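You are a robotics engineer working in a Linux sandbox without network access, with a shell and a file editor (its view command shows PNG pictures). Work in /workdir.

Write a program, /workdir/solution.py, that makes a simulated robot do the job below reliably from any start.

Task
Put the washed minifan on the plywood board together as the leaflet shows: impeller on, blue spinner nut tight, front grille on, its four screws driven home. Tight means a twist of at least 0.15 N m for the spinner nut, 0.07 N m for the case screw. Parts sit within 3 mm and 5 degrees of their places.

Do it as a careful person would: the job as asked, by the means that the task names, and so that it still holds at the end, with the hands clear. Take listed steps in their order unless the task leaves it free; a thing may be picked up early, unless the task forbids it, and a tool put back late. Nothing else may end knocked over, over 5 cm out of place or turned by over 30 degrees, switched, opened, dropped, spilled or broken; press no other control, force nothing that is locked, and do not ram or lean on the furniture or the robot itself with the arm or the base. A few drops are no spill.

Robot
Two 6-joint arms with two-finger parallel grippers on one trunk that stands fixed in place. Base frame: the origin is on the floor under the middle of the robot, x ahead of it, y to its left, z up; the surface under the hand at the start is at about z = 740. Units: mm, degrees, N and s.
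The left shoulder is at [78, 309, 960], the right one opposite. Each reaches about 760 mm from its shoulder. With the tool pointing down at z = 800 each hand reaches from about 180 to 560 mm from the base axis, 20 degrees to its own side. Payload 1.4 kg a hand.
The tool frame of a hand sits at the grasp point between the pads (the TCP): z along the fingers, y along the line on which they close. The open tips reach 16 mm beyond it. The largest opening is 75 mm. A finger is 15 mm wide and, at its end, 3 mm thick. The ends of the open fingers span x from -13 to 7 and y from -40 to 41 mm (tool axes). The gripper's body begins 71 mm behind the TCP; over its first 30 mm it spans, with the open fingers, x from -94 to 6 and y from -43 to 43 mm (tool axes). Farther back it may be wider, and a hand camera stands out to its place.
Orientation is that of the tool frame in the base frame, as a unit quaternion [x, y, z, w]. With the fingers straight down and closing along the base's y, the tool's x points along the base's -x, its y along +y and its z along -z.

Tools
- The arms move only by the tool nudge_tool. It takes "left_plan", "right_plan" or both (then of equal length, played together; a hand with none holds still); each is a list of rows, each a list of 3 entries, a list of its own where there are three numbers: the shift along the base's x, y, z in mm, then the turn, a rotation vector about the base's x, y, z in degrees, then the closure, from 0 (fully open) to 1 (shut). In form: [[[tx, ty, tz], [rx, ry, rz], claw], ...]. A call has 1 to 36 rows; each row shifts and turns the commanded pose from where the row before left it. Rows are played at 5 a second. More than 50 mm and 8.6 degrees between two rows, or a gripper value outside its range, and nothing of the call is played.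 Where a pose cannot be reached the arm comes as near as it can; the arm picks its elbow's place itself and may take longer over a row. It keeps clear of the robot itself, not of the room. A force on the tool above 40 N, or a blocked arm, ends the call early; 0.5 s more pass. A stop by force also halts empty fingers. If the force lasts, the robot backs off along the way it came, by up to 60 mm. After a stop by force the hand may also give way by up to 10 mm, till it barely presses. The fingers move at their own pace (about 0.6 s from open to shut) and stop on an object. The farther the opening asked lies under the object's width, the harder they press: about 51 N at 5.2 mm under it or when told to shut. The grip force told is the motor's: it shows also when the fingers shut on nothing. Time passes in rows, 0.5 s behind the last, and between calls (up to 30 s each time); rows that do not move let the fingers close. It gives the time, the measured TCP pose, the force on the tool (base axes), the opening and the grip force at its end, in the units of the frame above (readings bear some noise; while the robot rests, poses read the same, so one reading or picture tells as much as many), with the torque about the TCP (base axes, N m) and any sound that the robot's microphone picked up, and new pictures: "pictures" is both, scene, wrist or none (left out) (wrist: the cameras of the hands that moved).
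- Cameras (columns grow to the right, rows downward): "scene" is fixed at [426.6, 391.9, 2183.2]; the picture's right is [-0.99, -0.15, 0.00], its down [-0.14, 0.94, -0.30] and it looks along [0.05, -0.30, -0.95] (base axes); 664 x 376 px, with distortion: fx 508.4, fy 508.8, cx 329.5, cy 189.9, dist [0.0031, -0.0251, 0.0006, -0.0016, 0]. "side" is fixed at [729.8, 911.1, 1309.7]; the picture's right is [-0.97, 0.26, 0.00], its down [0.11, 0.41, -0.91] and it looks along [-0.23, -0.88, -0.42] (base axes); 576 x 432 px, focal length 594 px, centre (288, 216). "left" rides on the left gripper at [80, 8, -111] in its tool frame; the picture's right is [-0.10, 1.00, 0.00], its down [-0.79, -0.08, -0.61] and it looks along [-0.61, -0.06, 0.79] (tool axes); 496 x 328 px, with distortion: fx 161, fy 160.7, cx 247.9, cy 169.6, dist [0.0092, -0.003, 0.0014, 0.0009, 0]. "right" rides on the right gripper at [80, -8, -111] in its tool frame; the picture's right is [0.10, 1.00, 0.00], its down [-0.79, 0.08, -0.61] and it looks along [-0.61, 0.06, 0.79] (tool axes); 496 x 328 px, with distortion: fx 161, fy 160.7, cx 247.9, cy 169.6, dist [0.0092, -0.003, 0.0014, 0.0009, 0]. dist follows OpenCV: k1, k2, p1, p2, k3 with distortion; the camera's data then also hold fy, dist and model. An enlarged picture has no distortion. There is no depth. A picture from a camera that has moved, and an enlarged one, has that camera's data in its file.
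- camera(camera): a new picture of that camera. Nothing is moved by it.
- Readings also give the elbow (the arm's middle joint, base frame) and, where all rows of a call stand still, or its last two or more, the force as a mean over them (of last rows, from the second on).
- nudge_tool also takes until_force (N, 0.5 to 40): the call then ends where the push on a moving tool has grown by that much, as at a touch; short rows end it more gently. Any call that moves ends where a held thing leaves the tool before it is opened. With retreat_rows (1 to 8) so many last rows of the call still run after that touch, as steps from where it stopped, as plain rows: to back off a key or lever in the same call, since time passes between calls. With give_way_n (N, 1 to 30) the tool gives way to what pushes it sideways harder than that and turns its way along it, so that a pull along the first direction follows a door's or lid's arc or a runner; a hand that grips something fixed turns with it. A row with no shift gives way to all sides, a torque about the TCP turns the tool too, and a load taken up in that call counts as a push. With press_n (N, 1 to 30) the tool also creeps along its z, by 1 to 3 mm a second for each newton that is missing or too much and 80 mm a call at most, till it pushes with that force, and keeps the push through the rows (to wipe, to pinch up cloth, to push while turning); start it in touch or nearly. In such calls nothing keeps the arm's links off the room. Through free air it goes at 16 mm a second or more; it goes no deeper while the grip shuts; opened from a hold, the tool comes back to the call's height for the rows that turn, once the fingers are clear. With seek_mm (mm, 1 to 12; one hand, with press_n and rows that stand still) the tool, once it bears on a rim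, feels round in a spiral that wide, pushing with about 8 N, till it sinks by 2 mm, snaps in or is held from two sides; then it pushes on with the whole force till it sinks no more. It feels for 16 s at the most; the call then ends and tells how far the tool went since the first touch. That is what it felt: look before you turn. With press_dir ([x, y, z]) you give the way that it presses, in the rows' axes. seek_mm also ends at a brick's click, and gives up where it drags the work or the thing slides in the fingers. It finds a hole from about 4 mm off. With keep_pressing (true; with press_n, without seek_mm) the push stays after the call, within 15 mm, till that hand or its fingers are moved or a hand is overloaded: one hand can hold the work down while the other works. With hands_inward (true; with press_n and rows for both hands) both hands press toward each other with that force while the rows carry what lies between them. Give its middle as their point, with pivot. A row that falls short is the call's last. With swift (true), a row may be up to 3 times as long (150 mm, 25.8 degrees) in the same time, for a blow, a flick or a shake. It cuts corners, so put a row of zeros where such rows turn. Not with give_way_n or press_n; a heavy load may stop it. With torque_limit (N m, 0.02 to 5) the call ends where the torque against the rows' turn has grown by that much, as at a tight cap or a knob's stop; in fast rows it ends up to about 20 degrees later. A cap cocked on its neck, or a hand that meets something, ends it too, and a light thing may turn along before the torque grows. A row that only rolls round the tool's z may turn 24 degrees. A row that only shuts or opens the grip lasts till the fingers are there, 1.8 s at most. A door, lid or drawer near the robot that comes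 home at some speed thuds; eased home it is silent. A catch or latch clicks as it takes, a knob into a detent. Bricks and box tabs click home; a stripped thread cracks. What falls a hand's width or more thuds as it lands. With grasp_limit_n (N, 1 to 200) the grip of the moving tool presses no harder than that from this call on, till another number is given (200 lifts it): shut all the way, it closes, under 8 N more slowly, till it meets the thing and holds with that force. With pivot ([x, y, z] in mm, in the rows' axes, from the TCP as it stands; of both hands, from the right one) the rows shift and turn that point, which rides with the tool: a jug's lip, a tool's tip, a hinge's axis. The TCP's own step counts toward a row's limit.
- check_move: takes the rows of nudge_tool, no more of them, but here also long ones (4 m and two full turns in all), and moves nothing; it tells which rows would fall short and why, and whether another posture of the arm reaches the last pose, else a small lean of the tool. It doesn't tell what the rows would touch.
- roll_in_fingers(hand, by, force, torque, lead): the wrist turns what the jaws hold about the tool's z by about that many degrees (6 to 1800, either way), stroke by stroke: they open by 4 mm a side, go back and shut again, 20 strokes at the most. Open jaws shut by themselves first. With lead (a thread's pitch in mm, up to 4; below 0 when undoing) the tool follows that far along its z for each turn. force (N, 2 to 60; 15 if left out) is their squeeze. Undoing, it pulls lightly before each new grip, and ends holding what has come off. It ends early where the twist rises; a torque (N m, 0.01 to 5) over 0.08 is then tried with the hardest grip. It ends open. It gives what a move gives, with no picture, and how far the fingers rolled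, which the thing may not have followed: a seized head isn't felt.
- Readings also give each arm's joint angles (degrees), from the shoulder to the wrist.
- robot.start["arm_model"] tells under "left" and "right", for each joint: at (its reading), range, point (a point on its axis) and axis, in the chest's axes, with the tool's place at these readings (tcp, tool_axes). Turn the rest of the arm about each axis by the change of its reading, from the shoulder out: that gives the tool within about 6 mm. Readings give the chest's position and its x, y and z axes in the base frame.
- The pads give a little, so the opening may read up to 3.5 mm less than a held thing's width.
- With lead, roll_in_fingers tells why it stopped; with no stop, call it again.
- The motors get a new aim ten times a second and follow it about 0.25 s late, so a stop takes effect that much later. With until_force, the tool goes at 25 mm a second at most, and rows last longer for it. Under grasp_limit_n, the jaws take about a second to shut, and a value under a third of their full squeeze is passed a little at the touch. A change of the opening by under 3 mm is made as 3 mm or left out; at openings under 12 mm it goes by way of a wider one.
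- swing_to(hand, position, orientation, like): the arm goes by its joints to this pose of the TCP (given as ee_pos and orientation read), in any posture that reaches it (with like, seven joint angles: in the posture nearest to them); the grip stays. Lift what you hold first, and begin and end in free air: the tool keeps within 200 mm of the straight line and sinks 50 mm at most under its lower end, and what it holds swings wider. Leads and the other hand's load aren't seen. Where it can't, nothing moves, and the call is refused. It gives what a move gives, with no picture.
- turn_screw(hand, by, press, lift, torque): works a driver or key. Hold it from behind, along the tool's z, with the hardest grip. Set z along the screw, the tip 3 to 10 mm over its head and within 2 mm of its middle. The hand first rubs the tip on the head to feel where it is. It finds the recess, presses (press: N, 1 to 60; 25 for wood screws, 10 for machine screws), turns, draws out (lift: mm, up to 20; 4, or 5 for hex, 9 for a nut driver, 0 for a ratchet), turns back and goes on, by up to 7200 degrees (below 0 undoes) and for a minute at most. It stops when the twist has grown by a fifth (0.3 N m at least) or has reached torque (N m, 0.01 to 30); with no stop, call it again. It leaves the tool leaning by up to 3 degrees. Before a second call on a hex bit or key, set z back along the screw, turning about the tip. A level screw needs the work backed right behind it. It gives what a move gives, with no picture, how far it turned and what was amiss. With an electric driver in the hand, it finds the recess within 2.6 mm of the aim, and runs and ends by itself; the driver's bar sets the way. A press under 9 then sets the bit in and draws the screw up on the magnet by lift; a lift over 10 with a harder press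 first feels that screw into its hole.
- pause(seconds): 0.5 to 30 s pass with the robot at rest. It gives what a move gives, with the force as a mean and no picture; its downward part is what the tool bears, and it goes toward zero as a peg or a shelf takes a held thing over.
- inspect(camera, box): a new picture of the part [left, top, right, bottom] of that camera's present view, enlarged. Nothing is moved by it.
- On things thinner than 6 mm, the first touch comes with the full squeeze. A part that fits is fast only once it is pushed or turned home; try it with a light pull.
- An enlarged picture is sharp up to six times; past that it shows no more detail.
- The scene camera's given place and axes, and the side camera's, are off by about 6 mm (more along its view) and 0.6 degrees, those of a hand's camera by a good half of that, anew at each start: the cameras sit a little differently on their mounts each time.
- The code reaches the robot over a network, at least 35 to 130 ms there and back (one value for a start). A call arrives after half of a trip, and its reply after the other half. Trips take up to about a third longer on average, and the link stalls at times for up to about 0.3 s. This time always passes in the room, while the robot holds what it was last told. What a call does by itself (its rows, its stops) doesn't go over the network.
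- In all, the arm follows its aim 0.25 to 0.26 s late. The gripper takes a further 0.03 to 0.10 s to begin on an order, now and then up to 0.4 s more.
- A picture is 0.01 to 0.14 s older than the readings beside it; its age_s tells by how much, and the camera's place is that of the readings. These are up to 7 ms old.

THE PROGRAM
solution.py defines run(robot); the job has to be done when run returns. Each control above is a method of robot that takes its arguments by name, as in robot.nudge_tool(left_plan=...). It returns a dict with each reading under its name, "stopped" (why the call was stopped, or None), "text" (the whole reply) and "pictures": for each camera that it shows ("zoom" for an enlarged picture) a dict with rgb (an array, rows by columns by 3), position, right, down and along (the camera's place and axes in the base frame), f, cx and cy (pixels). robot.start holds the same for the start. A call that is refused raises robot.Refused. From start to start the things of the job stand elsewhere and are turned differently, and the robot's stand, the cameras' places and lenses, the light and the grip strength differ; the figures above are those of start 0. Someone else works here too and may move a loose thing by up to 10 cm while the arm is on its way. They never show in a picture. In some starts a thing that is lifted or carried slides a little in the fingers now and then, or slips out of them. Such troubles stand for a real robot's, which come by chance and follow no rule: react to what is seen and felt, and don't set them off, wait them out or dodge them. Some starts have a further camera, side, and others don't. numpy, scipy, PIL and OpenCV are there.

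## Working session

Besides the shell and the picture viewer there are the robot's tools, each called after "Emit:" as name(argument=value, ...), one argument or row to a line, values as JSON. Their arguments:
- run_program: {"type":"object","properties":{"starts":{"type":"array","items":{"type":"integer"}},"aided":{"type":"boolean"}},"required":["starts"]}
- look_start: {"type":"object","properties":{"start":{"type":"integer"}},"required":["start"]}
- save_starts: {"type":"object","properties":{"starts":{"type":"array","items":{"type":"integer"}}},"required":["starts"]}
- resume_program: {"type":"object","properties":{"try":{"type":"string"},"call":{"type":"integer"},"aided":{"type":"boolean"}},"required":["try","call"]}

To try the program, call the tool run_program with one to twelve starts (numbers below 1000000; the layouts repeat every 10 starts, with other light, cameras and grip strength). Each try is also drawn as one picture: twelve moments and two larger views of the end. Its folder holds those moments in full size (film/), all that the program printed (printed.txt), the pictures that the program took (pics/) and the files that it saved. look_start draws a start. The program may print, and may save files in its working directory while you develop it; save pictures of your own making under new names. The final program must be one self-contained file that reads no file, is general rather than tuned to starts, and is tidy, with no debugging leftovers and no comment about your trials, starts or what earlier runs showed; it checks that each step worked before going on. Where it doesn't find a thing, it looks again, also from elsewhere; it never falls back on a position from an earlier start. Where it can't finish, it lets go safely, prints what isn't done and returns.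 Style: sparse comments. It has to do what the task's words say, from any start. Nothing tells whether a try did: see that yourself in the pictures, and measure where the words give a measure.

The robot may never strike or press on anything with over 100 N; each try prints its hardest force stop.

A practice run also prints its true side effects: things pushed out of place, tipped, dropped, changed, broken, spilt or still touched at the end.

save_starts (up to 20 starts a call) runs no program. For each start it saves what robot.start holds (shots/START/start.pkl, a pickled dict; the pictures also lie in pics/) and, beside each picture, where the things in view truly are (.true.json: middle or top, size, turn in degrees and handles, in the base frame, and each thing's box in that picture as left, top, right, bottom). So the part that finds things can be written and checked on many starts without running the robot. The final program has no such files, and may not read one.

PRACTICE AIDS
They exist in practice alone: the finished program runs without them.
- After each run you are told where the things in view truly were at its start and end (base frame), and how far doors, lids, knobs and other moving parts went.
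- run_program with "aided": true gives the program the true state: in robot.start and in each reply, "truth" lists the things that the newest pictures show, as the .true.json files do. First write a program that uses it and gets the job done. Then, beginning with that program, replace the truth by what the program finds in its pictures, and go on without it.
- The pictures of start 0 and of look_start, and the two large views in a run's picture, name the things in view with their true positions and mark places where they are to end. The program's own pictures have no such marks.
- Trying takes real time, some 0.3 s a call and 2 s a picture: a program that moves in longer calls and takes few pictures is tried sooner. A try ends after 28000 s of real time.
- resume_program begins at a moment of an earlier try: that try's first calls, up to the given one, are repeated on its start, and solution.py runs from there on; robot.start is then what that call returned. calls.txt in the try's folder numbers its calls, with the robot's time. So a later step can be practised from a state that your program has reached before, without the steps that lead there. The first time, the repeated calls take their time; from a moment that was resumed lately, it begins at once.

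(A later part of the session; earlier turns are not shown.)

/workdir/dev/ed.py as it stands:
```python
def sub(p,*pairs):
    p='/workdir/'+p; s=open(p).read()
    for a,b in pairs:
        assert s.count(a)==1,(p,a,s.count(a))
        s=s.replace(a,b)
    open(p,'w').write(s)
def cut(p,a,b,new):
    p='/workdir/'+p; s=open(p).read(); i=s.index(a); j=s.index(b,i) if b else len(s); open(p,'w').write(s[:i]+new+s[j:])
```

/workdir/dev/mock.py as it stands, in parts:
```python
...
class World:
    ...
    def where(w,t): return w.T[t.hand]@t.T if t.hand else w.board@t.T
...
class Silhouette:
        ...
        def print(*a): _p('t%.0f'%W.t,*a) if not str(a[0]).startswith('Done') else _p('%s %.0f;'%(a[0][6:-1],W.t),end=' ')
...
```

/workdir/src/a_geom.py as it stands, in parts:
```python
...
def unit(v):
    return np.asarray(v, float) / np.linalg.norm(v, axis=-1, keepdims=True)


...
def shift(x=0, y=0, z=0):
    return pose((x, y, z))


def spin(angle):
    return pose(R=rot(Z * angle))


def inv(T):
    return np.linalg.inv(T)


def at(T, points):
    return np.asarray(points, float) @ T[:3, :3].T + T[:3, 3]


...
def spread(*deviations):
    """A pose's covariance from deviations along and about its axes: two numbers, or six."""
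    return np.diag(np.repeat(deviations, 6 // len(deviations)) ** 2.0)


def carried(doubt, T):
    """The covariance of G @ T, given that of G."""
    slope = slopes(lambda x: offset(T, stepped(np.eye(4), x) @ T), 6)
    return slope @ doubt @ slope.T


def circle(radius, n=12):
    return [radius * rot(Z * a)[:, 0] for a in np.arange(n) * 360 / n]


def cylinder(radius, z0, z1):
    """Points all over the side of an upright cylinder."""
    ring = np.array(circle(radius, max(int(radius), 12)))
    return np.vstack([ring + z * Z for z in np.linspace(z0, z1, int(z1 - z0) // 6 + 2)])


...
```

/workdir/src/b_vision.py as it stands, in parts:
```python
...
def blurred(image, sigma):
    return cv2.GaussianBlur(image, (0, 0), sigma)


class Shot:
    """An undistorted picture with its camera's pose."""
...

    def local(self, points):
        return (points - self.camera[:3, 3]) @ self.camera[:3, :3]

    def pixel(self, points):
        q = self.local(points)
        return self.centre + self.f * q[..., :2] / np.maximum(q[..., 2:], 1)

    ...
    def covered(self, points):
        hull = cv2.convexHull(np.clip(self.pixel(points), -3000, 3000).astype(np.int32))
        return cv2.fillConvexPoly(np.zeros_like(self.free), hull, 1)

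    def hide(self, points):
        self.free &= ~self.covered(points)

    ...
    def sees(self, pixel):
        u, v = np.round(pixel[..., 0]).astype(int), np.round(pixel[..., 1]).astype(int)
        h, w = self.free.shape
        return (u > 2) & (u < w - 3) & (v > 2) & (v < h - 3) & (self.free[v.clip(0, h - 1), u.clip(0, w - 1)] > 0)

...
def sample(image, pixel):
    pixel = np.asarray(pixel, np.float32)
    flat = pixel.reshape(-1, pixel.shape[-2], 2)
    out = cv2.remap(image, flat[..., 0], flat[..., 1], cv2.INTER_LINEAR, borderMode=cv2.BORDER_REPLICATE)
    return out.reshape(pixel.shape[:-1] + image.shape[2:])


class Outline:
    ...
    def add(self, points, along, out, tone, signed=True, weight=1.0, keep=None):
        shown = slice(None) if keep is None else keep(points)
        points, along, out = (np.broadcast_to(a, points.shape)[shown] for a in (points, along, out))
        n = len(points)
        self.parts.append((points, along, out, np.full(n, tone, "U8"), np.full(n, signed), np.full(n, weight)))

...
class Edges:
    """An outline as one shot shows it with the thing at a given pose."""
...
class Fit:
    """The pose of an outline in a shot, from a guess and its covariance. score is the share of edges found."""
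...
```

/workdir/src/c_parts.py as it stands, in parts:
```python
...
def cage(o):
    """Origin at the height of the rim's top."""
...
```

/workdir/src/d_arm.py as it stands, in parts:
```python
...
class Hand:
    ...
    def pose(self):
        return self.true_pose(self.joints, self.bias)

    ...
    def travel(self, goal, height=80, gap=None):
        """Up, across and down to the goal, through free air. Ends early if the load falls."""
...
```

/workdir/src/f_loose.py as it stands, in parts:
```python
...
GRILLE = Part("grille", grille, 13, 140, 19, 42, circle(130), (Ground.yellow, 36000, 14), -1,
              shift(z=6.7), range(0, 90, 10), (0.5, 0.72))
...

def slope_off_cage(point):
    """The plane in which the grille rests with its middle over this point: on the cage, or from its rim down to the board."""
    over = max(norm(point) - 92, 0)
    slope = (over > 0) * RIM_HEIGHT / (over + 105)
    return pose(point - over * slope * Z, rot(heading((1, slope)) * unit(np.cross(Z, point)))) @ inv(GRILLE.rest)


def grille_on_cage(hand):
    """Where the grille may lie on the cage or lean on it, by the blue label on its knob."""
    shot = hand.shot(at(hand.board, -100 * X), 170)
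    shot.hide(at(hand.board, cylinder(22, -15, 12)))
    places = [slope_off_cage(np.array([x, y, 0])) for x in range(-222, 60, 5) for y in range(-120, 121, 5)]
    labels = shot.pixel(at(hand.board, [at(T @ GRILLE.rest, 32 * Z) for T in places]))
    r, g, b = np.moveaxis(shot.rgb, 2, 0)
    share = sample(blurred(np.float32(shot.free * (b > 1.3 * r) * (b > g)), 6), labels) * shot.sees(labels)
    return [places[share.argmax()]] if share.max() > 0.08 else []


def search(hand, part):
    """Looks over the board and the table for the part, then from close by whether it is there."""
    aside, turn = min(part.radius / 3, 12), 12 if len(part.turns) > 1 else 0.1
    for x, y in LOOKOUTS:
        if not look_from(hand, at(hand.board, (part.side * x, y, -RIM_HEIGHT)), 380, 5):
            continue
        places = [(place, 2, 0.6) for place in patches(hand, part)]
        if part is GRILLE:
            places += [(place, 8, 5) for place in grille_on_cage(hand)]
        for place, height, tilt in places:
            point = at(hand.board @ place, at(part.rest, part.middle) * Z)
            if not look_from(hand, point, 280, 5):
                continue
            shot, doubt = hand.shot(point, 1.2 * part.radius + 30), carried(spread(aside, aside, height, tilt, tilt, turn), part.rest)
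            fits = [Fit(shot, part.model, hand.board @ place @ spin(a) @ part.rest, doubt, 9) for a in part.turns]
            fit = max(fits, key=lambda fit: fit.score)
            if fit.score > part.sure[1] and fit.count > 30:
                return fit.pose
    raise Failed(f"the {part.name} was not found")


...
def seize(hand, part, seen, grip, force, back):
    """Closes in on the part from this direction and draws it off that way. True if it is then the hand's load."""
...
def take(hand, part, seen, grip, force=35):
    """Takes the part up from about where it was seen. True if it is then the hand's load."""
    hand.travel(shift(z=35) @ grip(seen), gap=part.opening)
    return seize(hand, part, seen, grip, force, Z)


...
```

```bash
cd /workdir; cat dev/mock.py | head -150; cat dev/t112.py | head -40
```

```text
import sys,glob,pickle,json,time,traceback
for f in sorted(glob.glob('/workdir/src/*.py')): exec(compile(open(f).read(),f,'exec'))
np.set_printoptions(precision=1,suppress=True,linewidth=170)
class Refused(Exception): pass
UPTURNED_SCREW=Part('screw',None,9.5,10,6.5,5,[0*Z],rest=ON_ITS_HEAD)
class Thing:
    def __init__(s,part,T): s.part,s.T,s.hand,s.on,s.turns=part,T,None,None,0
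class World:
    Refused=Refused
    def __init__(w,n,slip=0,catch=0,blind=0,seed=0,verbose=False):
        w.start=pickle.load(open(f'/workdir/shots/{n}/start.pkl','rb')); w.rng=np.random.default_rng(seed); w.slip,w.catch,w.blind,w.v=slip,catch,blind,verbose
        th={}
        for f in glob.glob(f'/workdir/shots/{n}/pics/*.true.json'):
            for t in json.load(open(f))['things']: th[t['name']]=t
        c=th['cross screwdriver']; w.board=pose((*c['centre'][:2],841),rot(Z*(c['yaw']-90)))@shift(-325,11); w.board0=w.board
        loc=lambda name:at(inv(w.board),th[name]['centre'])*(1,1,0)-87*Z
        w.things=[Thing(IMPELLER,pose(loc('fan impeller'))),Thing(NUT,pose(loc('spinner nut'))),Thing(GRILLE,pose(loc('front grille'))@GRILLE.rest),
                  Thing(DRIVER,pose(loc('cross screwdriver')-55*Y)@spin(-90)@DRIVER.rest)]+[Thing(UPRIGHT_SCREW,pose(h+(STANDING-SCREW)*Z)) for h in HOLDERS]
        w.imp,w.nut,w.gr,w.dr=w.things[:4]; w.screws=w.things[4:]; w.dr0=w.board@w.dr.T
        for s in w.screws: s.on='holder'
        w.T,w.gap,w.base,w.mount,w.held,w.twist={},{},{},{},{},{}
        for s in('left','right'):
            h=Hand(w,s); w.T[s],w.gap[s],w.base[s],w.mount[s],w.held[s],w.twist[s]=h.reading,75,h.base,h.mount,None,0
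        w.t=0; w.calls=0; w.pics=0; w.caught=False
    def where(w,t): return w.T[t.hand]@t.T if t.hand else w.board@t.T
    def reply(w,stopped=None,text=''):
        o=dict(stopped=stopped,text=text,time=w.t); w.calls+=1; w.t+=.1
        for s in w.T: o.update({s+'_ee_pos':w.T[s][:3,3].tolist(),s+'_orientation':Rotation.from_matrix(w.T[s][:3,:3]).as_quat().tolist(),s+'_finger_gap':w.gap[s],s+'_ft_force':[0,0,0],s+'_moment':[0,0,w.twist[s]],s+'_grasp_force':0,s+'_joint angles':[0]*7})
        return o
    def short(w,s,T):
        q=inverse(w.base[s],T)
        if norm(offset(forward(w.base[s],q),T))>1.5 or (q<LOWEST-2).any() or (q>HIGHEST+2).any(): return 'limit %s'%q
        p=at(T,HAND_HULL)
        if off_trunk(T)<22 or ((p[:,0]<110)&(abs(p[:,1])<420)&(p[:,2]<1040)).any(): return 'trunk %s'%p[p[:,0].argmin()]
    def check_move(w,**k):
        (name,rows),=k.items(); s=name[:-5]; T=w.T[s]; assert 1<=len(rows)<=36
        if sum(norm(r[0]) for r in rows)>4000 or sum(norm(r[1]) for r in rows)>720: raise Refused('long')
        for a,b,c in rows:
            T=pose(T[:3,3]+a,rot(b)@T[:3,:3])
            if w.short(s,T): return w.reply(text='fall short')
        return w.reply()
    def say(w,*a):
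        if w.v: print('  t%.0f'%w.t,*a)
    def drop(w,s,fell=False):
        t=w.held[s]; w.held[s]=None; w.twist[s]=0
        if t=='peg': return
        T=inv(w.board)@w.where(t); t.hand=None; p=T[:3,3]; yaw=heading(T[:3,0])
        if t in(w.imp,w.nut,w.gr) and norm(p[:2])<4 and not fell:
            t.on='fan'; t.T=shift(z={w.imp:IMPELLER_SEAT,w.nut:max(NUT_START-t.turns,NUT_SEAT),w.gr:0}[t])@spin(yaw)
        elif t in w.screws and not fell and T[2,2]>.97 and np.linalg.norm((HOLES-p)[:,:2],axis=1).min()<3:
            t.on='hole'; t.T=pose(HOLES[np.linalg.norm((HOLES-p)[:,:2],axis=1).argmin()]+(HEAD_LOOSE-SCREW)*Z)
            if w.rng.random()<w.catch/2: t.T=shift(4,1,4)@t.T
        elif t in w.screws and not fell and T[2,2]>.95 and np.linalg.norm((HOLDERS-p)[:,:2],axis=1).min()<3: t.on='holder'; t.T=pose(p*(1,1,0)+(STANDING-70-SCREW)*Z)
        elif t in w.screws and np.linalg.norm((HOLES-p)[:,:2],axis=1).min()<22:
            t.on=None; t.T=pose(HOLES[np.linalg.norm((HOLES-p)[:,:2],axis=1).argmin()]*1.04+6*Z)@spin(w.rng.uniform(0,360))@pose(-at(ON_ITS_SIDE,MID_SCREW)*X)@ON_ITS_SIDE
        else:
            part=(LYING_SCREW if (w.rng.random()<.5 if fell else abs(T[2,2])<.8) else UPTURNED_SCREW if (w.rng.random()<.6 if fell else T[2,2]<0) else UPRIGHT_SCREW) if t in w.screws else t.part; t.on=None; m=at(T,part.middle)
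            if fell:
                m=m+w.rng.normal(0,15,3); m[:2]=unit(m[:2])*max(norm(m[:2]),215 if t is w.gr else 90 if t in w.screws else 180)
            if part in(LYING_SCREW,DRIVER): yaw=w.rng.uniform(0,360) if fell else heading(T[:3,2])
            if not fell and abs(m[2]+87-at(part.rest,part.middle)[2])>6: print('   !! released in the air',part.name,m)
            t.T=pose((m[0],m[1],-87-14*(abs(m[:2])>BOARD_SIZE/2).any()))@spin(yaw)@pose(-at(part.rest,part.middle)*X)@part.rest
        w.say('fell' if fell else 'released',t.part.name,t.on,t.T[:3,3])
    def nudge_tool(w,swift=False,torque_limit=None,grasp_limit_n=None,**k):
        (name,rows),=k.items(); s=name[:-5]; json.dumps(rows,allow_nan=False); assert 1<=len(rows)<=36
        for a,b,c in rows:
            if norm(a)>50*(1+2*swift) or norm(b)>8.6*(1+2*swift) or not 0<=c<=1: traceback.print_stack(limit=5); raise Refused('row %s'%[a,b,c])
        w.t+=.5; tw0=w.twist[s]
        for a,b,c in rows:
            w.t+=.2; old=w.T[s]; cmd=getattr(w,'cmd'+s,old); cmd=pose(cmd[:3,3]+a,rot(b)@cmd[:3,:3]); why=w.short(s,cmd)
            if why:
                print('   !! short',s,why,[f.name for f in traceback.extract_stack()[-7:-2]]); setattr(w,'cmd'+s,old); return w.reply(text='out of reach')
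            setattr(w,'cmd'+s,cmd); w.T[s]=cmd; t=w.held[s]
            o='left' if s=='right' else 'right'; d=np.linalg.norm(at(cmd,np.vstack([HAND_HULL,[0,0,15]]))[:,None]-at(w.T[o],np.vstack([HAND_HULL,[0,0,15]])),axis=2).min()
            if d<50: print('   !! hands near',int(d),[f.name for f in traceback.extract_stack()[-7:-2]])
            if t=='peg': w.board=w.board@drawn((cmd[:3,3]-old[:3,3])@w.board[:3,:3]*(X+Y))
            elif t:
                p=at(inv(w.board),w.where(t)[:3,3]); floor=-1e3; sc=None
                if t is w.dr:
                    for x in w.screws:
                        if norm((x.T[:3,3]-p)[:2])<(8 if getattr(w,'inrec',0) else 3): sc=x; floor=x.T[2,3]+SCREW-1.5
                elif t in w.screws:
                    if np.linalg.norm((HOLES-p)[:,:2],axis=1).min()<8: floor=HEAD_LOOSE-SCREW+8*w.caught
                elif norm(p[:2])<8: floor={w.imp:IMPELLER_SEAT+39*w.caught,w.nut:max(NUT_START-t.turns,NUT_SEAT)+4*w.caught,w.gr:5*w.caught}[t]
                touch=p[2]<floor; w.inrec=touch
                if touch: w.T[s]=shift(z=floor-p[2])@cmd
                if touch and sc: w.T[s]=pose(w.board[:3,:3]@((sc.T[:3,3]-p)*(X+Y)))@w.T[s]
                if p[2]>floor+6: w.caught=w.rng.random()<w.catch and t.on!='fan'
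                x=sc if sc else t if t is w.nut else None; w.twist[s]=0
                if touch and x:
                    x.turns-=b[2]/360; full=5.5 if x is w.nut else 4.3/.7; w.twist[s]=min(max(x.turns-full,0)*360*.01,.5)
                    if sc: sc.T[2,3]=max(HEAD_LOOSE-.7*x.turns,HEAD_HOME)-SCREW
                    if torque_limit and w.twist[s]-tw0>torque_limit: setattr(w,'cmd'+s,w.T[s]); return w.reply('torque')
                if not touch and t.fall is not None and norm(a)>4 and p[2]>-70:
                    t.fall-=1
                    if t.fall<0: w.drop(s,True); w.gap[s]=0; return w.reply('what it held has left the tool')
            want=75*(1-c)
            if t:
                if want>w.gap[s]+1: w.drop(s,t!='peg' and 'dtravel' in sys._getframe(1).f_code.co_name); w.gap[s]=want
            else:
                if want<w.gap[s]-1:
                    q=at(inv(cmd)@w.board,PEG-6*Z)
                    if norm(q-(0,0,10))<10 and want<17: w.held[s]='peg'; want=17
                    for x in w.things:
                        q=at(inv(cmd)@w.where(x),x.part.grip)
                        if not x.hand and abs(q[1])<5 and norm(q-(0,0,10))<12 and want<x.part.width<w.gap[s]:
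                            x.T=inv(cmd)@w.where(x); x.hand=s; w.held[s]=x; want=x.part.width-1.5; w.caught=False
                            x.fall=w.rng.integers(2,25) if w.rng.random()<w.slip and x.on!='fan' else None
                            if x.on!='fan': w.say('grasped',x.part.name,q)
                w.gap[s]=want
        return w.reply()
    def inspect(w,camera,box):
        P=w.start['pictures'][camera]; C=w.T[camera]@w.mount[camera]; w.pics+=1; w.t+=.25
        assert 0<=box[0]<box[2]<=496 and 0<=box[1]<box[3]<=328,box
        k=496/(box[2]-box[0]); im=np.zeros((int((box[3]-box[1])*k),496,3),np.uint8); im[:]=(190,150,100)
        d=dict(rgb=im,position=C[:3,3],right=C[:3,0],down=C[:3,1],along=C[:3,2],f=P['f']*k,cx=(P['cx']-box[0])*k,cy=(P['cy']-box[1])*k); sh=Shot(d)
        def paint(T,r,z0,z1,col):
            p=at(T,[q+z*Z for q in circle(r) for z in(z0,z1)])
            if sh.local(p)[:,2].min()>10: cv2.fillConvexPoly(im,cv2.convexHull(np.clip(sh.pixel(p),-3e3,3e3).astype(np.int32)),col)
        paint(w.board,90,-50,0,(220,200,30)); paint(w.where(w.gr),105,5,15,(220,200,30)); paint(w.where(w.imp),52,15,25,(220,220,220)); paint(w.where(w.nut),14,0,19,(20,60,200)); paint(w.where(w.dr),16,127,190,(30,30,30))
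        for s in w.screws: paint(w.where(s),3.2,0,18,(150,150,150))
        o=w.reply(); o['pictures']=dict(zoom=d); return o
Hand.pushing=lambda s,T,p,f:pose(f/3)@T
class Fit:
    def __init__(s,shot,model,guess,doubt,tries=4):
        assert doubt.shape==(6,6) and np.isfinite(doubt).all(); w=W
        c={cage:[w.board] if w.gr.on!='fan' else [],holders:[w.board],open_fingers:[guess],grille:[w.where(w.gr)],impeller:[w.where(w.imp)],nut:[w.where(w.nut)],driver_tip:[w.where(w.dr)],screwdriver:[w.where(w.dr)],
           head_on_ear:[w.where(x) for x in w.screws if x.on=='hole'],screw_over_ear:[w.where(x) for x in w.screws],ear:[w.board@pose(h,rot(Z*heading(h))) for h in HOLES],screw_in_holder:[w.where(x) for x in w.screws if x.on=='holder']}[model]
        s.pose,s.score,s.count,s.information=guess,.2,len(Edges(shot,model,guess).points),np.linalg.inv(spread(.5,.2))
        for T in c:
            a=offset(T,guess)[5]
            if model in(cage,grille): T=T@spin(a-wrap(a,90))
            elif model not in (holders,ear):
                for _ in range(3): T=T@spin(offset(T,guess)[5])
            x=offset(guess,T)
            if x@np.linalg.inv(doubt+spread(.5,.5))@x<20 and w.rng.random()>=w.blind:
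                s.pose,s.count=T,len(Edges(shot,model,T).points); s.score=.9 if s.count>8 else 0
        if s.score<.5 or s.count<30: w.say('fit',model.__name__,s.score,s.count)
class Silhouette:
    def __init__(s,shot,poses,reach):
        s.score,s.pose=0,poses[0]; w=W
        for x in w.screws:
            T=w.where(x); m=at(T,MID_SCREW)
            if not x.on and not x.hand and norm((m-at(poses[0],MID_SCREW))[:2])<reach and shot.sees(shot.pixel(m)) and min(between(T[:3,2],P[:3,2]) for P in poses)<20 and w.rng.random()>=w.blind: s.score,s.pose=.75,T
if __name__=='__main__':
    kw=eval('dict(%s)'%(sys.argv[2] if len(sys.argv)>2 else ''))
    for n in eval(sys.argv[1]):
        t0=time.time(); print('== start',n); W=World(n%20,**dict(dict(seed=n),**kw)); _p=print
        def print(*a): _p('t%.0f'%W.t,*a) if not str(a[0]).startswith('Done') else _p('%s %.0f;'%(a[0][6:-1],W.t),end=' ')
        try: run(W)
# last look before each holder pick: where the head sat relative to the finger corner
import glob,pickle,re,sys
for f in sorted(glob.glob('/workdir/src/*.py')): exec(compile(open(f).read(),f,'exec'))
np.set_printoptions(precision=1,suppress=True,linewidth=170); ims=[]; S={}
for d in sorted(sum((glob.glob('runs/%s_*'%r) for r in sys.argv[1:]),[])):
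    L=open(d+'/log.txt').read().split('\n')
    for i,l in enumerate(L):
        if 'screw_in_holder' in l and re.match(r'#\d+ (seize|take) ',L[i+1]) and float(re.search(r'gap ([\d.]+)',L[i+1])[1])<9:
            p=pickle.load(open(d+'/'+l.split()[0]+'.pkl','rb')); m=p['meta']; H=m['hand']; c=at(H,FINGER_CORNER); tip=p['pose'][:3,3]; fw=unit(np.cross(H[:3,1],Z))
            k=np.linalg.norm((HOLDERS-at(inv(m['board']),tip))[:,:2],axis=1).argmin(); slip=any('left the tool' in x for x in L[i:i+7])
            v=[c[2]-tip[2],(tip-c)@fw,(tip-c)@H[:3,1],wrap(heading(fw)-heading(tip-m['base'])),float(re.search(r'gap ([\d.]+)',L[i+1])[1])]; S.setdefault(k,[]).append(v)
            if slip or (k==1 and len(ims)<4 and '051' in d):
                print(d,k,'SLIP'*slip,np.array(v)); im=cv2.imdecode(p['rgb'],1)[...,::-1].copy(); sh=Shot(dict(rgb=im,f=p['f'],cx=p['centre'][0],cy=p['centre'][1]),p['camera'])
                im=cv2.getRectSubPix(im,(160,160),tuple(map(float,sh.pixel(tip+14*Z)))); im=cv2.resize(im,None,fx=1.5,fy=1.5); cv2.putText(im,d[5:]+' S'*slip,(3,14),0,.5,(0,0,255),1); ims.append(im)
for k in sorted(S): print(HOLDERS[k],len(S[k]),np.mean(S[k],0),np.std(S[k],0))
cv2.imwrite('v/a.png',np.hstack(ims))
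```

```bash
cd /workdir; cat > dev/t114.py <<'EOF'
# leaning grille: candidates and fits on saved shots
import glob,pickle,re,sys
for f in sorted(glob.glob('/workdir/src/*.py')): exec(compile(open(f).read(),f,'exec'))
np.set_printoptions(precision=2,suppress=True,linewidth=170); ims=[]
def load(f):
    p=pickle.load(open(f,'rb')); s=Shot(dict(rgb=cv2.imdecode(p['rgb'],1),f=p['f'],cx=p['centre'][0],cy=p['centre'][1]),p['camera']); s.free=cv2.imdecode(p['free'],0); return s,p
seen=set()
for f in sorted(glob.glob('runs/051_start110/f0[4-9]*.pkl'))[8:]:
    s,p=load(f); key=tuple(np.round(p['camera'][:3,3])); 
    if key in seen or 'holders' in f: continue
    seen.add(key); B=p['meta']['board']
    class H:
        board=B
        def shot(h,*a): return load(f)[0]
    c=grille_on_cage(H()); im=s.rgb.astype(np.uint8)[...,::-1].copy()
    print(f[-16:],'cam',at(inv(B),p['camera'][:3,3]),[at(T@GRILLE.rest,GRILLE.middle) for T in c])
    for place in c:
        doubt=carried(spread(12,12,8,5,5,12),GRILLE.rest)
        fits=[Fit(s,grille,B@place@spin(a)@GRILLE.rest,doubt,9) for a in GRILLE.turns]; fit=max(fits,key=lambda f:f.score); T=inv(B)@fit.pose
        print('    ',np.array([f.score for f in fits]),at(T,GRILLE.middle),T[:3,2],'guess',place[:3,2],fit.count)
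        for q in Edges(s,grille,fit.pose).pixel: cv2.circle(im,tuple(int(x) for x in q),1,(0,0,255),-1)
    ims.append(cv2.resize(im,(496,328)))
while len(ims)%3: ims.append(ims[0]*0)
cv2.imwrite('v/a.png',np.vstack([np.hstack(ims[k:k+3]) for k in range(0,len(ims),3)]))
EOF
OMP_NUM_THREADS=1 timeout 500 python3 dev/t114.py
```

```text
10/f048_cage.pkl cam [  23.17 -192.91  185.83] []
/f049_grille.pkl cam [ -97.6  -161.44  108.33] []
/f058_grille.pkl cam [ -94.48 -161.19  111.31] []
/f067_grille.pkl cam [ -92.17 -153.09  108.88] []
/f076_grille.pkl cam [-110.71 -167.73   93.99] []
/f085_grille.pkl cam [-120.08 -160.57  109.12] []
10/f096_cage.pkl cam [199.42 -71.1  171.15] [array([   3.26, -103.15,    7.67])]
     [0.23 0.25 0.27 0.23 0.28 0.24 0.23 0.27 0.26] [  10.54 -104.63    4.13] [-0.02 -0.57  0.82] guess [ 0.02 -0.63  0.78] 290
10/f099_cage.pkl cam [179.83 -72.45 189.31] [array([ -18.42, -102.96,    6.6 ])]
     [0.25 0.28 0.29 0.3  0.29 0.3  0.25 0.23 0.24] [ -16.46 -101.19   -0.8 ] [-0.09 -0.6   0.79] guess [-0.11 -0.61  0.78] 319
```

View /workdir/v/a.png

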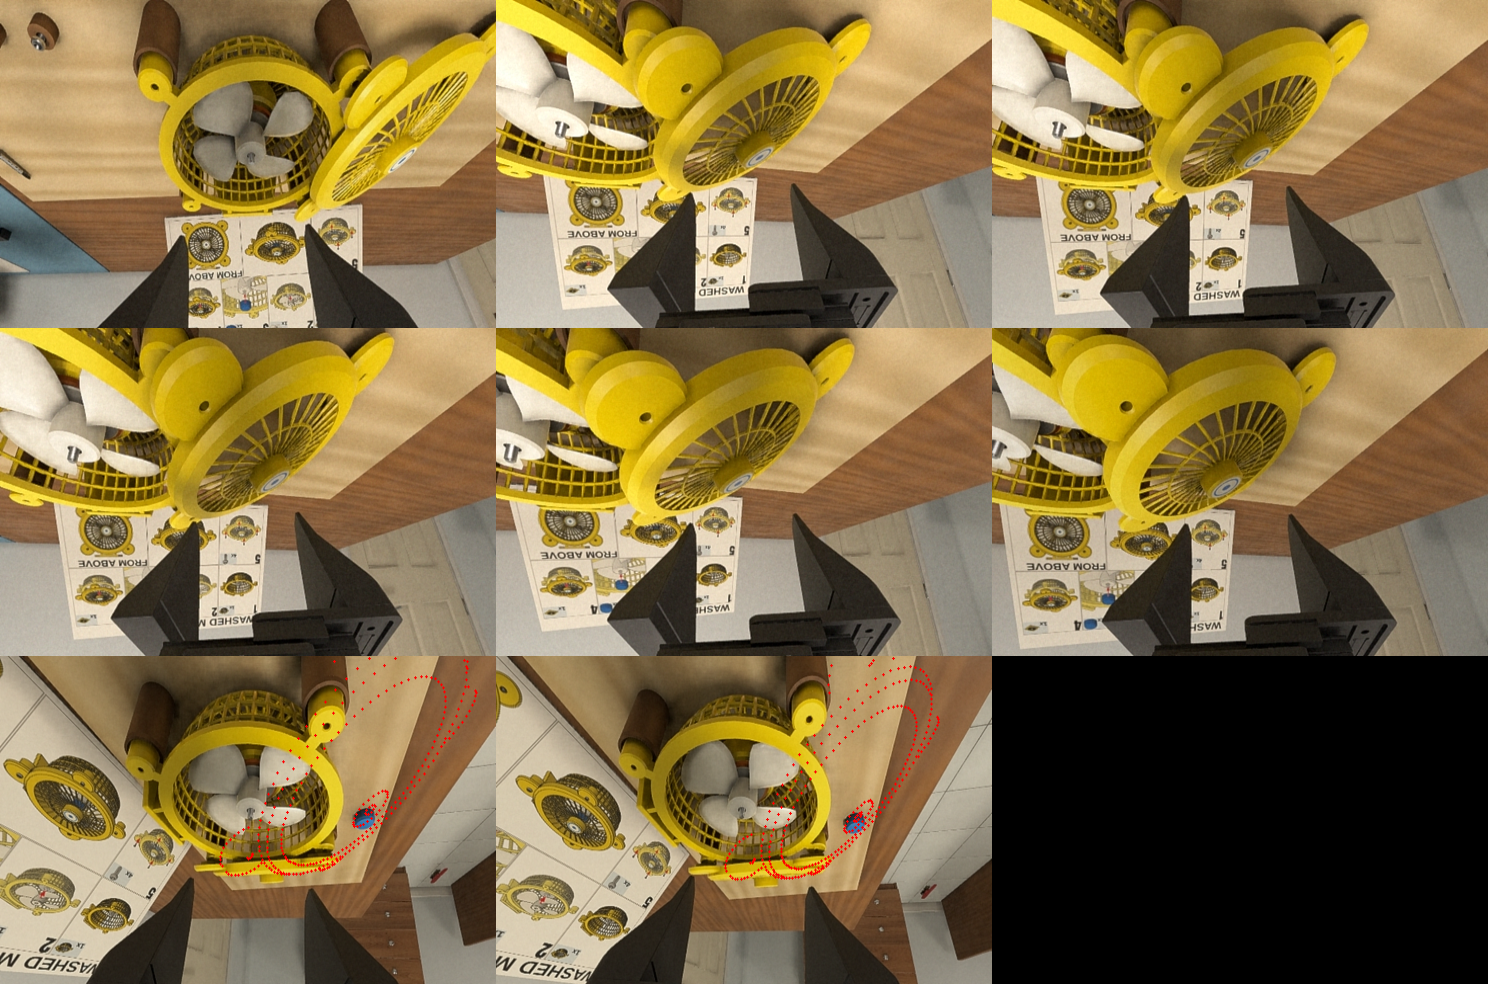

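```bash
cd /workdir; python3 - <<'EOF'
exec(open('dev/ed.py').read())
sub('src/f_loose.py',('''    """Where the grille may lie on the cage or lean on it, by the blue label on its knob."""
    shot = hand.shot(at(hand.board, -100 * X), 170)
    shot.hide(at(hand.board, cylinder(22, -15, 12)))
    places = [slope_off_cage(np.array([x, y, 0])) for x in range(-222, 60, 5) for y in range(-120, 121, 5)]
    labels = shot.pixel(at(hand.board, [at(T @ GRILLE.rest, 32 * Z) for T in places]))
    r, g, b = np.moveaxis(shot.rgb, 2, 0)
    share = sample(blurred(np.float32(shot.free * (b > 1.3 * r) * (b > g)), 6), labels) * shot.sees(labels)
    return [places[share.argmax()]] if share.max() > 0.08 else []
''','''    """Where the grille may lie on the cage or lean on it, by the part of its rim that shows beside the cage."""
    shot = hand.shot(at(hand.board, -100 * X), 220)
    r, g, b = np.moveaxis(shot.rgb, 2, 0)
    beside = 1 - shot.covered(at(hand.board, cylinder(92, -60, 0)))
    votes = shot.free * np.where((b < 0.45 * g) & (g > 0.72 * r), beside, -1.0)
    places = [slope_off_cage(np.array([x, y, 0])) for x in range(-222, 60, 5) for y in range(-120, 121, 5)]
    rims = shot.pixel(np.array([at(hand.board @ T @ GRILLE.rest, cylinder(88, 13, 13)[:88]) for T in places]))
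    merit = (sample(blurred(np.float32(votes), 4), rims) * shot.sees(rims)).mean(1)
    return [places[merit.argmax()]] if merit.max() > 0.05 else []
'''))
EOF
sed -i 's/    c=grille_on_cage(H());/    c=grille_on_cage(H());/' dev/t114.py; grep -n "front gri" runs/051_start110/log.txt | tail -3 | cut -c1-300; time OMP_NUM_THREADS=1 timeout 500 python3 dev/t114.py
```

```text
120:>> search t166 grille [696.19  96.45 774.64] on board [-254.57   -0.59  -65.54] -123.30785123948218 [('front gri', [([692.0, 95.0, 773.0], -136.0, 0)])]
10/f048_cage.pkl cam [  23.17 -192.91  185.83] [array([-148.36,    0.  ,  -16.73])]
     [0.43 0.39 0.33 0.34 0.31 0.58 0.32 0.39 0.52] [-161.98   10.65  -22.82] [-0.49  0.03  0.87] guess [-0.49  0.    0.87] 288
/f049_grille.pkl cam [ -97.6  -161.44  108.33] [array([-153.2 ,   -5.21,  -18.51])]
     [0.37 0.36 0.35 0.37 0.37 0.42 0.4  0.36 0.42] [-153.45   -5.01  -17.27] [-0.45 -0.02  0.89] guess [-0.48 -0.02  0.88] 319
/f058_grille.pkl cam [ -94.48 -161.19  111.31] [array([-153.2 ,   -5.21,  -18.51])]
     [0.35 0.37 0.39 0.4  0.37 0.38 0.4  0.33 0.44] [-151.64  -12.64  -14.84] [-0.45 -0.04  0.89] guess [-0.48 -0.02  0.88] 308
/f067_grille.pkl cam [ -92.17 -153.09  108.88] [array([-153.2 ,   -5.21,  -18.51])]
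     [0.36 0.36 0.37 0.38 0.38 0.4  0.39 0.35 0.42] [-149.13  -10.01  -13.31] [-0.44 -0.03  0.9 ] guess [-0.48 -0.02  0.88] 296
/f076_grille.pkl cam [-110.71 -167.73   93.99] [array([-153.2 ,   -5.21,  -18.51])]
     [0.31 0.35 0.35 0.38 0.32 0.37 0.32 0.37 0.36] [-152.21   -0.65  -13.87] [-0.47  0.06  0.88] guess [-0.48 -0.02  0.88] 278
/f085_grille.pkl cam [-120.08 -160.57  109.12] [array([-158.04,   10.4 ,  -20.24])]
     [0.76 0.56 0.59 0.58 0.61 0.62 0.6  0.56 0.6 ] [-161.5     8.87  -21.14] [-0.48  0.02  0.88] guess [-0.46  0.03  0.88] 335
10/f096_cage.pkl cam [199.42 -71.1  171.15] [array([-143.52,    5.24,  -14.89])]
     [0.35 0.38 0.52 0.37 0.46 0.34 0.37 0.54 0.55] [-167.43    9.54  -21.94] [-0.46  0.02  0.89] guess [-0.5   0.02  0.87] 318
10/f099_cage.pkl cam [179.83 -72.45 189.31] [array([-133.83,   10.54,  -10.88])]
     [0.35 0.36 0.4  0.36 0.35 0.38 0.34 0.32 0.4 ] [-138.03   11.92   -4.7 ] [-0.51  0.04  0.86] guess [-0.53  0.04  0.85] 326
real	0m41.530s
user	0m38.474s
sys	0m2.123s
```

View /workdir/v/a.png

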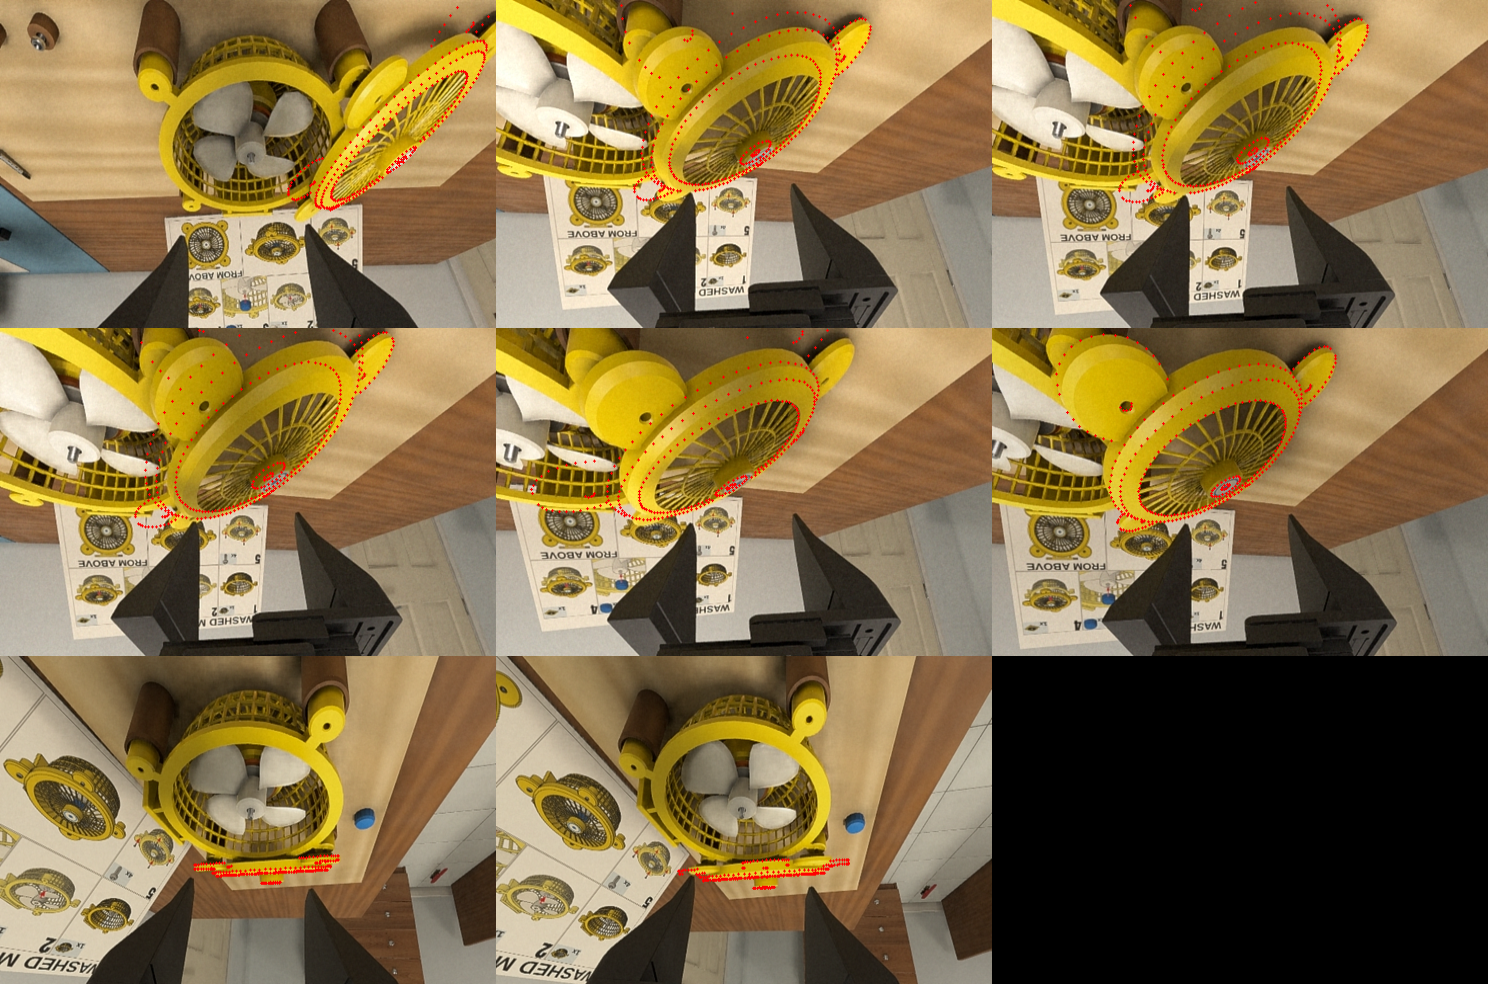

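```bash
cd /workdir; cat > dev/t115.py <<'EOF'
import glob,pickle,re,sys,time
for f in sorted(glob.glob('/workdir/src/*.py')): exec(compile(open(f).read(),f,'exec'))
np.set_printoptions(precision=2,suppress=True,linewidth=170); ims=[]
def load(f):
    p=pickle.load(open(f,'rb')); s=Shot(dict(rgb=cv2.imdecode(p['rgb'],1),f=p['f'],cx=p['centre'][0],cy=p['centre'][1]),p['camera']); s.free=cv2.imdecode(p['free'],0); return s,p
for k in (48,49,58,67,76,85):
    f=glob.glob('runs/051_start110/f0%d*.pkl'%k)[0]; s,p=load(f); B=p['meta']['board']
    class H:
        board=B
        def shot(h,*a): return load(f)[0]
    place,=grille_on_cage(H()); doubt=carried(spread(12,12,8,5,5,12),GRILLE.rest); print(k,s.rgb.shape,s.f)
    t=time.time(); G=B@place@GRILLE.rest; out=[]
    for r in range(4):
        fit=max((Fit(s,grille,G@spin(a),doubt,9) for a in GRILLE.turns),key=lambda f:f.score); G=fit.pose; out.append(fit.score)
        if fit.score>.72: break
    print('   iterated',np.array(out),at(inv(B)@G,GRILLE.middle),'%.1fs'%(time.time()-t))
    t=time.time(); G=B@place@GRILLE.rest; k=3
    small=Shot(dict(rgb=cv2.resize(s.rgb,None,fx=1/k,fy=1/k,interpolation=cv2.INTER_AREA),f=s.f/k,cx=(s.centre[0]+.5)/k-.5,cy=(s.centre[1]+.5)/k-.5),s.camera); small.free=cv2.resize(s.free,small.free.shape[::-1])
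    fits=[Fit(small,grille,G@spin(a),doubt,9) for a in GRILLE.turns]; fit=max(fits,key=lambda f:f.score); f2=Fit(s,grille,fit.pose,doubt/4,9)
    print('   coarse',np.array([f.score for f in fits]),'%.2f'%f2.score,at(inv(B)@f2.pose,GRILLE.middle),'%.1fs'%(time.time()-t))
EOF
OMP_NUM_THREADS=1 timeout 500 python3 dev/t115.py
```

```text
48 (324, 496, 3) 238.9
   iterated [0.58 0.78] [-162.84   11.26  -23.44] 6.6s
   coarse [0.73 0.6  0.54 0.55 0.58 0.59 0.59 0.58 0.73] 0.77 [-162.89   11.29  -23.48] 2.7s
49 (324, 496, 3) 195.0
   iterated [0.42 0.46 0.76] [-162.34    8.37  -22.62] 9.6s
   coarse [0.8  0.5  0.53 0.53 0.69 0.69 0.71 0.5  0.8 ] 0.76 [-162.33    8.35  -22.6 ] 2.7s
58 (324, 496, 3) 198.0
   iterated [0.44 0.42 0.76] [-163.58    7.9   -22.95] 10.2s
   coarse [0.78 0.45 0.55 0.54 0.68 0.68 0.68 0.5  0.79] 0.76 [-163.62    7.9   -23.  ] 2.7s
67 (324, 496, 3) 195.7
   iterated [0.42 0.42 0.43 0.43] [-151.7    -4.43  -10.36] 12.6s
   coarse [0.81 0.48 0.53 0.56 0.75 0.67 0.74 0.48 0.8 ] 0.77 [-163.27    8.59  -22.31] 2.6s
76 (324, 496, 3) 197.1
   iterated [0.38 0.73] [-161.83    8.06  -22.94] 4.9s
   coarse [0.8  0.53 0.5  0.71 0.71 0.75 0.75 0.58 0.51] 0.73 [-161.79    8.05  -22.9 ] 2.6s
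85 (324, 496, 3) 198.0
   iterated [0.76] [-161.5     8.87  -21.14] 3.2s
   coarse [0.8  0.8  0.72 0.72 0.72 0.71 0.71 0.71 0.8 ] 0.76 [-161.5     8.88  -21.15] 2.7s
```

```bash
cd /workdir; python3 - <<'EOF'
exec(open('dev/ed.py').read())
sub('src/f_loose.py',('''    rims = shot.pixel(np.array([at(hand.board @ T @ GRILLE.rest, cylinder(88, 13, 13)[:88]) for T in places]))
    merit = (sample(blurred(np.float32(votes), 4), rims) * shot.sees(rims)).mean(1)
    return [places[merit.argmax()]] if merit.max() > 0.05 else []
''','''    rim = GRILLE.middle + circle(88, 90)
    rims = shot.pixel(np.array([at(T, rim) for T in places]))
    merit = (sample(blurred(np.float32(votes), 4), rims) * shot.sees(rims)).mean(1)
    if merit.max() > 0.05:
        fit = best_turn(shot.coarse(), GRILLE, places[merit.argmax()] @ inv(GRILLE.rest), (12, 12, 8, 5, 5, 12))
        yield inv(hand.board) @ fit.pose @ inv(GRILLE.rest)
'''),
('''    places = [slope_off_cage(np.array([x, y, 0])) for x in range(-222, 60, 5) for y in range(-120, 121, 5)]
''','''    places = [hand.board @ slope_off_cage(np.array([x, y, 0])) for x in range(-222, 60, 5) for y in range(-120, 121, 5)]
'''),
('''    """The plane in which the grille rests with its middle over this point: on the cage, or from its rim down to the board."""''',
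 '''    """How the grille rests with its middle over this point: on the cage, or from its rim down to the board."""'''),
('''unit(np.cross(Z, point)))) @ inv(GRILLE.rest)
''','''unit(np.cross(Z, point))))
'''),
('''def slope_off_cage(point):''','''def best_turn(shot, part, place, deviations):
    doubt = carried(spread(*deviations), part.rest)
    return max((Fit(shot, part.model, place @ spin(a) @ part.rest, doubt, 9) for a in part.turns), key=lambda fit: fit.score)


def slope_off_cage(point):'''),
('''            shot, doubt = hand.shot(point, 1.2 * part.radius + 30), carried(spread(aside, aside, height, tilt, tilt, turn), part.rest)
            fits = [Fit(shot, part.model, hand.board @ place @ spin(a) @ part.rest, doubt, 9) for a in part.turns]
            fit = max(fits, key=lambda fit: fit.score)
''','''            fit = best_turn(hand.shot(point, 1.2 * part.radius + 30), part, hand.board @ place, (aside, aside, height, tilt, tilt, turn))
'''),
('''[(place, 8, 5) for place in grille_on_cage(hand)]''','''[(place, 5, 2) for place in grille_on_cage(hand)]'''),
('''    hand.travel(shift(z=35) @ grip(seen), gap=part.opening)
    return seize(hand, part, seen, grip, force, Z)
''','''    up = (seen @ inv(part.rest))[:3, 2]
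    hand.travel(pose(35 * up) @ grip(seen), gap=part.opening)
    return seize(hand, part, seen, grip, force, up)
'''))
sub('src/b_vision.py',('''    def local(self, points):''','''    def coarse(self):
        rgb, (cx, cy) = cv2.resize(self.rgb, None, fx=1 / 3, fy=1 / 3, interpolation=cv2.INTER_AREA), (self.centre - 1) / 3
        shot = Shot(dict(rgb=rgb, f=self.f / 3, cx=cx, cy=cy), self.camera)
        shot.free = cv2.resize(self.free, shot.free.shape[::-1])
        return shot

    def local(self, points):'''))
EOF
cat > dev/t114.py <<'EOF'
# leaning grille: candidates and fits on saved shots
import glob,pickle,re,sys,time
for f in sorted(glob.glob('/workdir/src/*.py')): exec(compile(open(f).read(),f,'exec'))
np.set_printoptions(precision=2,suppress=True,linewidth=170); ims=[]
def load(f):
    p=pickle.load(open(f,'rb')); s=Shot(dict(rgb=cv2.imdecode(p['rgb'],1),f=p['f'],cx=p['centre'][0],cy=p['centre'][1]),p['camera']); s.free=cv2.imdecode(p['free'],0); return s,p
F=[glob.glob('runs/051_start110/f0%d*.pkl'%k)[0] for k in (48,49,58,67,76,85)]
for f,f2 in zip(F,F[1:]+F[:1]):
    s,p=load(f2); B=p['meta']['board']
    class H:
        board=B
        def shot(h,*a): return load(f)[0]
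    t=time.time()
    for place in grille_on_cage(H()):
        fit=best_turn(s,GRILLE,B@place,(12,12,5,2,2,12)); print(at(place@GRILLE.rest,GRILLE.middle),'%.2f'%fit.score,at(inv(B)@fit.pose,GRILLE.middle),'%.1fs'%(time.time()-t))
EOF
OMP_NUM_THREADS=1 timeout 500 python3 dev/t114.py; sed -n 150,200p dev/mock.py; cat dev/mock42.py
```

```text
[-164.49   13.01  -24.98] 0.77 [-162.34    8.37  -22.64] 5.1s
[-162.63    9.2   -22.72] 0.76 [-163.59    7.91  -22.96] 5.2s
[-163.92    8.73  -23.33] 0.78 [-163.29    8.6   -22.32] 5.1s
[-163.66    9.27  -22.67] 0.73 [-161.82    8.06  -22.94] 5.3s
[-162.2     8.84  -23.15] 0.76 [-161.5     8.87  -21.14] 5.4s
[-161.86    9.81  -21.55] 0.78 [-162.83   11.24  -23.43] 4.8s
        try: run(W)
        except Exception: traceback.print_exc()
        print=_p
        print('\n  sim %.0f s, %d calls, %d pics, cpu %.0f'%(W.t,W.calls,W.pics,time.time()-t0),'board',offset(W.board0,W.board),'driver',at(inv(W.dr0)@W.where(W.dr),DRIVER.middle)-DRIVER.middle,[round(float(t.T[2,3]),1) for t in W.things],flush=True)
import sys,os; N=eval(sys.argv[1]); E=sys.argv[2]; sys.argv=['x']
exec(open('/workdir/dev/mock.py').read().split("if __name__")[0])
os.makedirs('/tmp/mk',exist_ok=True); os.chdir('/tmp/mk')
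for f in ('hooks','watch',E): exec(compile(open('/workdir/dev/%s.py'%f).read(),f,'exec'))
W=World(N,verbose=False); run(W); print(W.t,[round(float(t.T[2,3]),1) for t in W.things])
```

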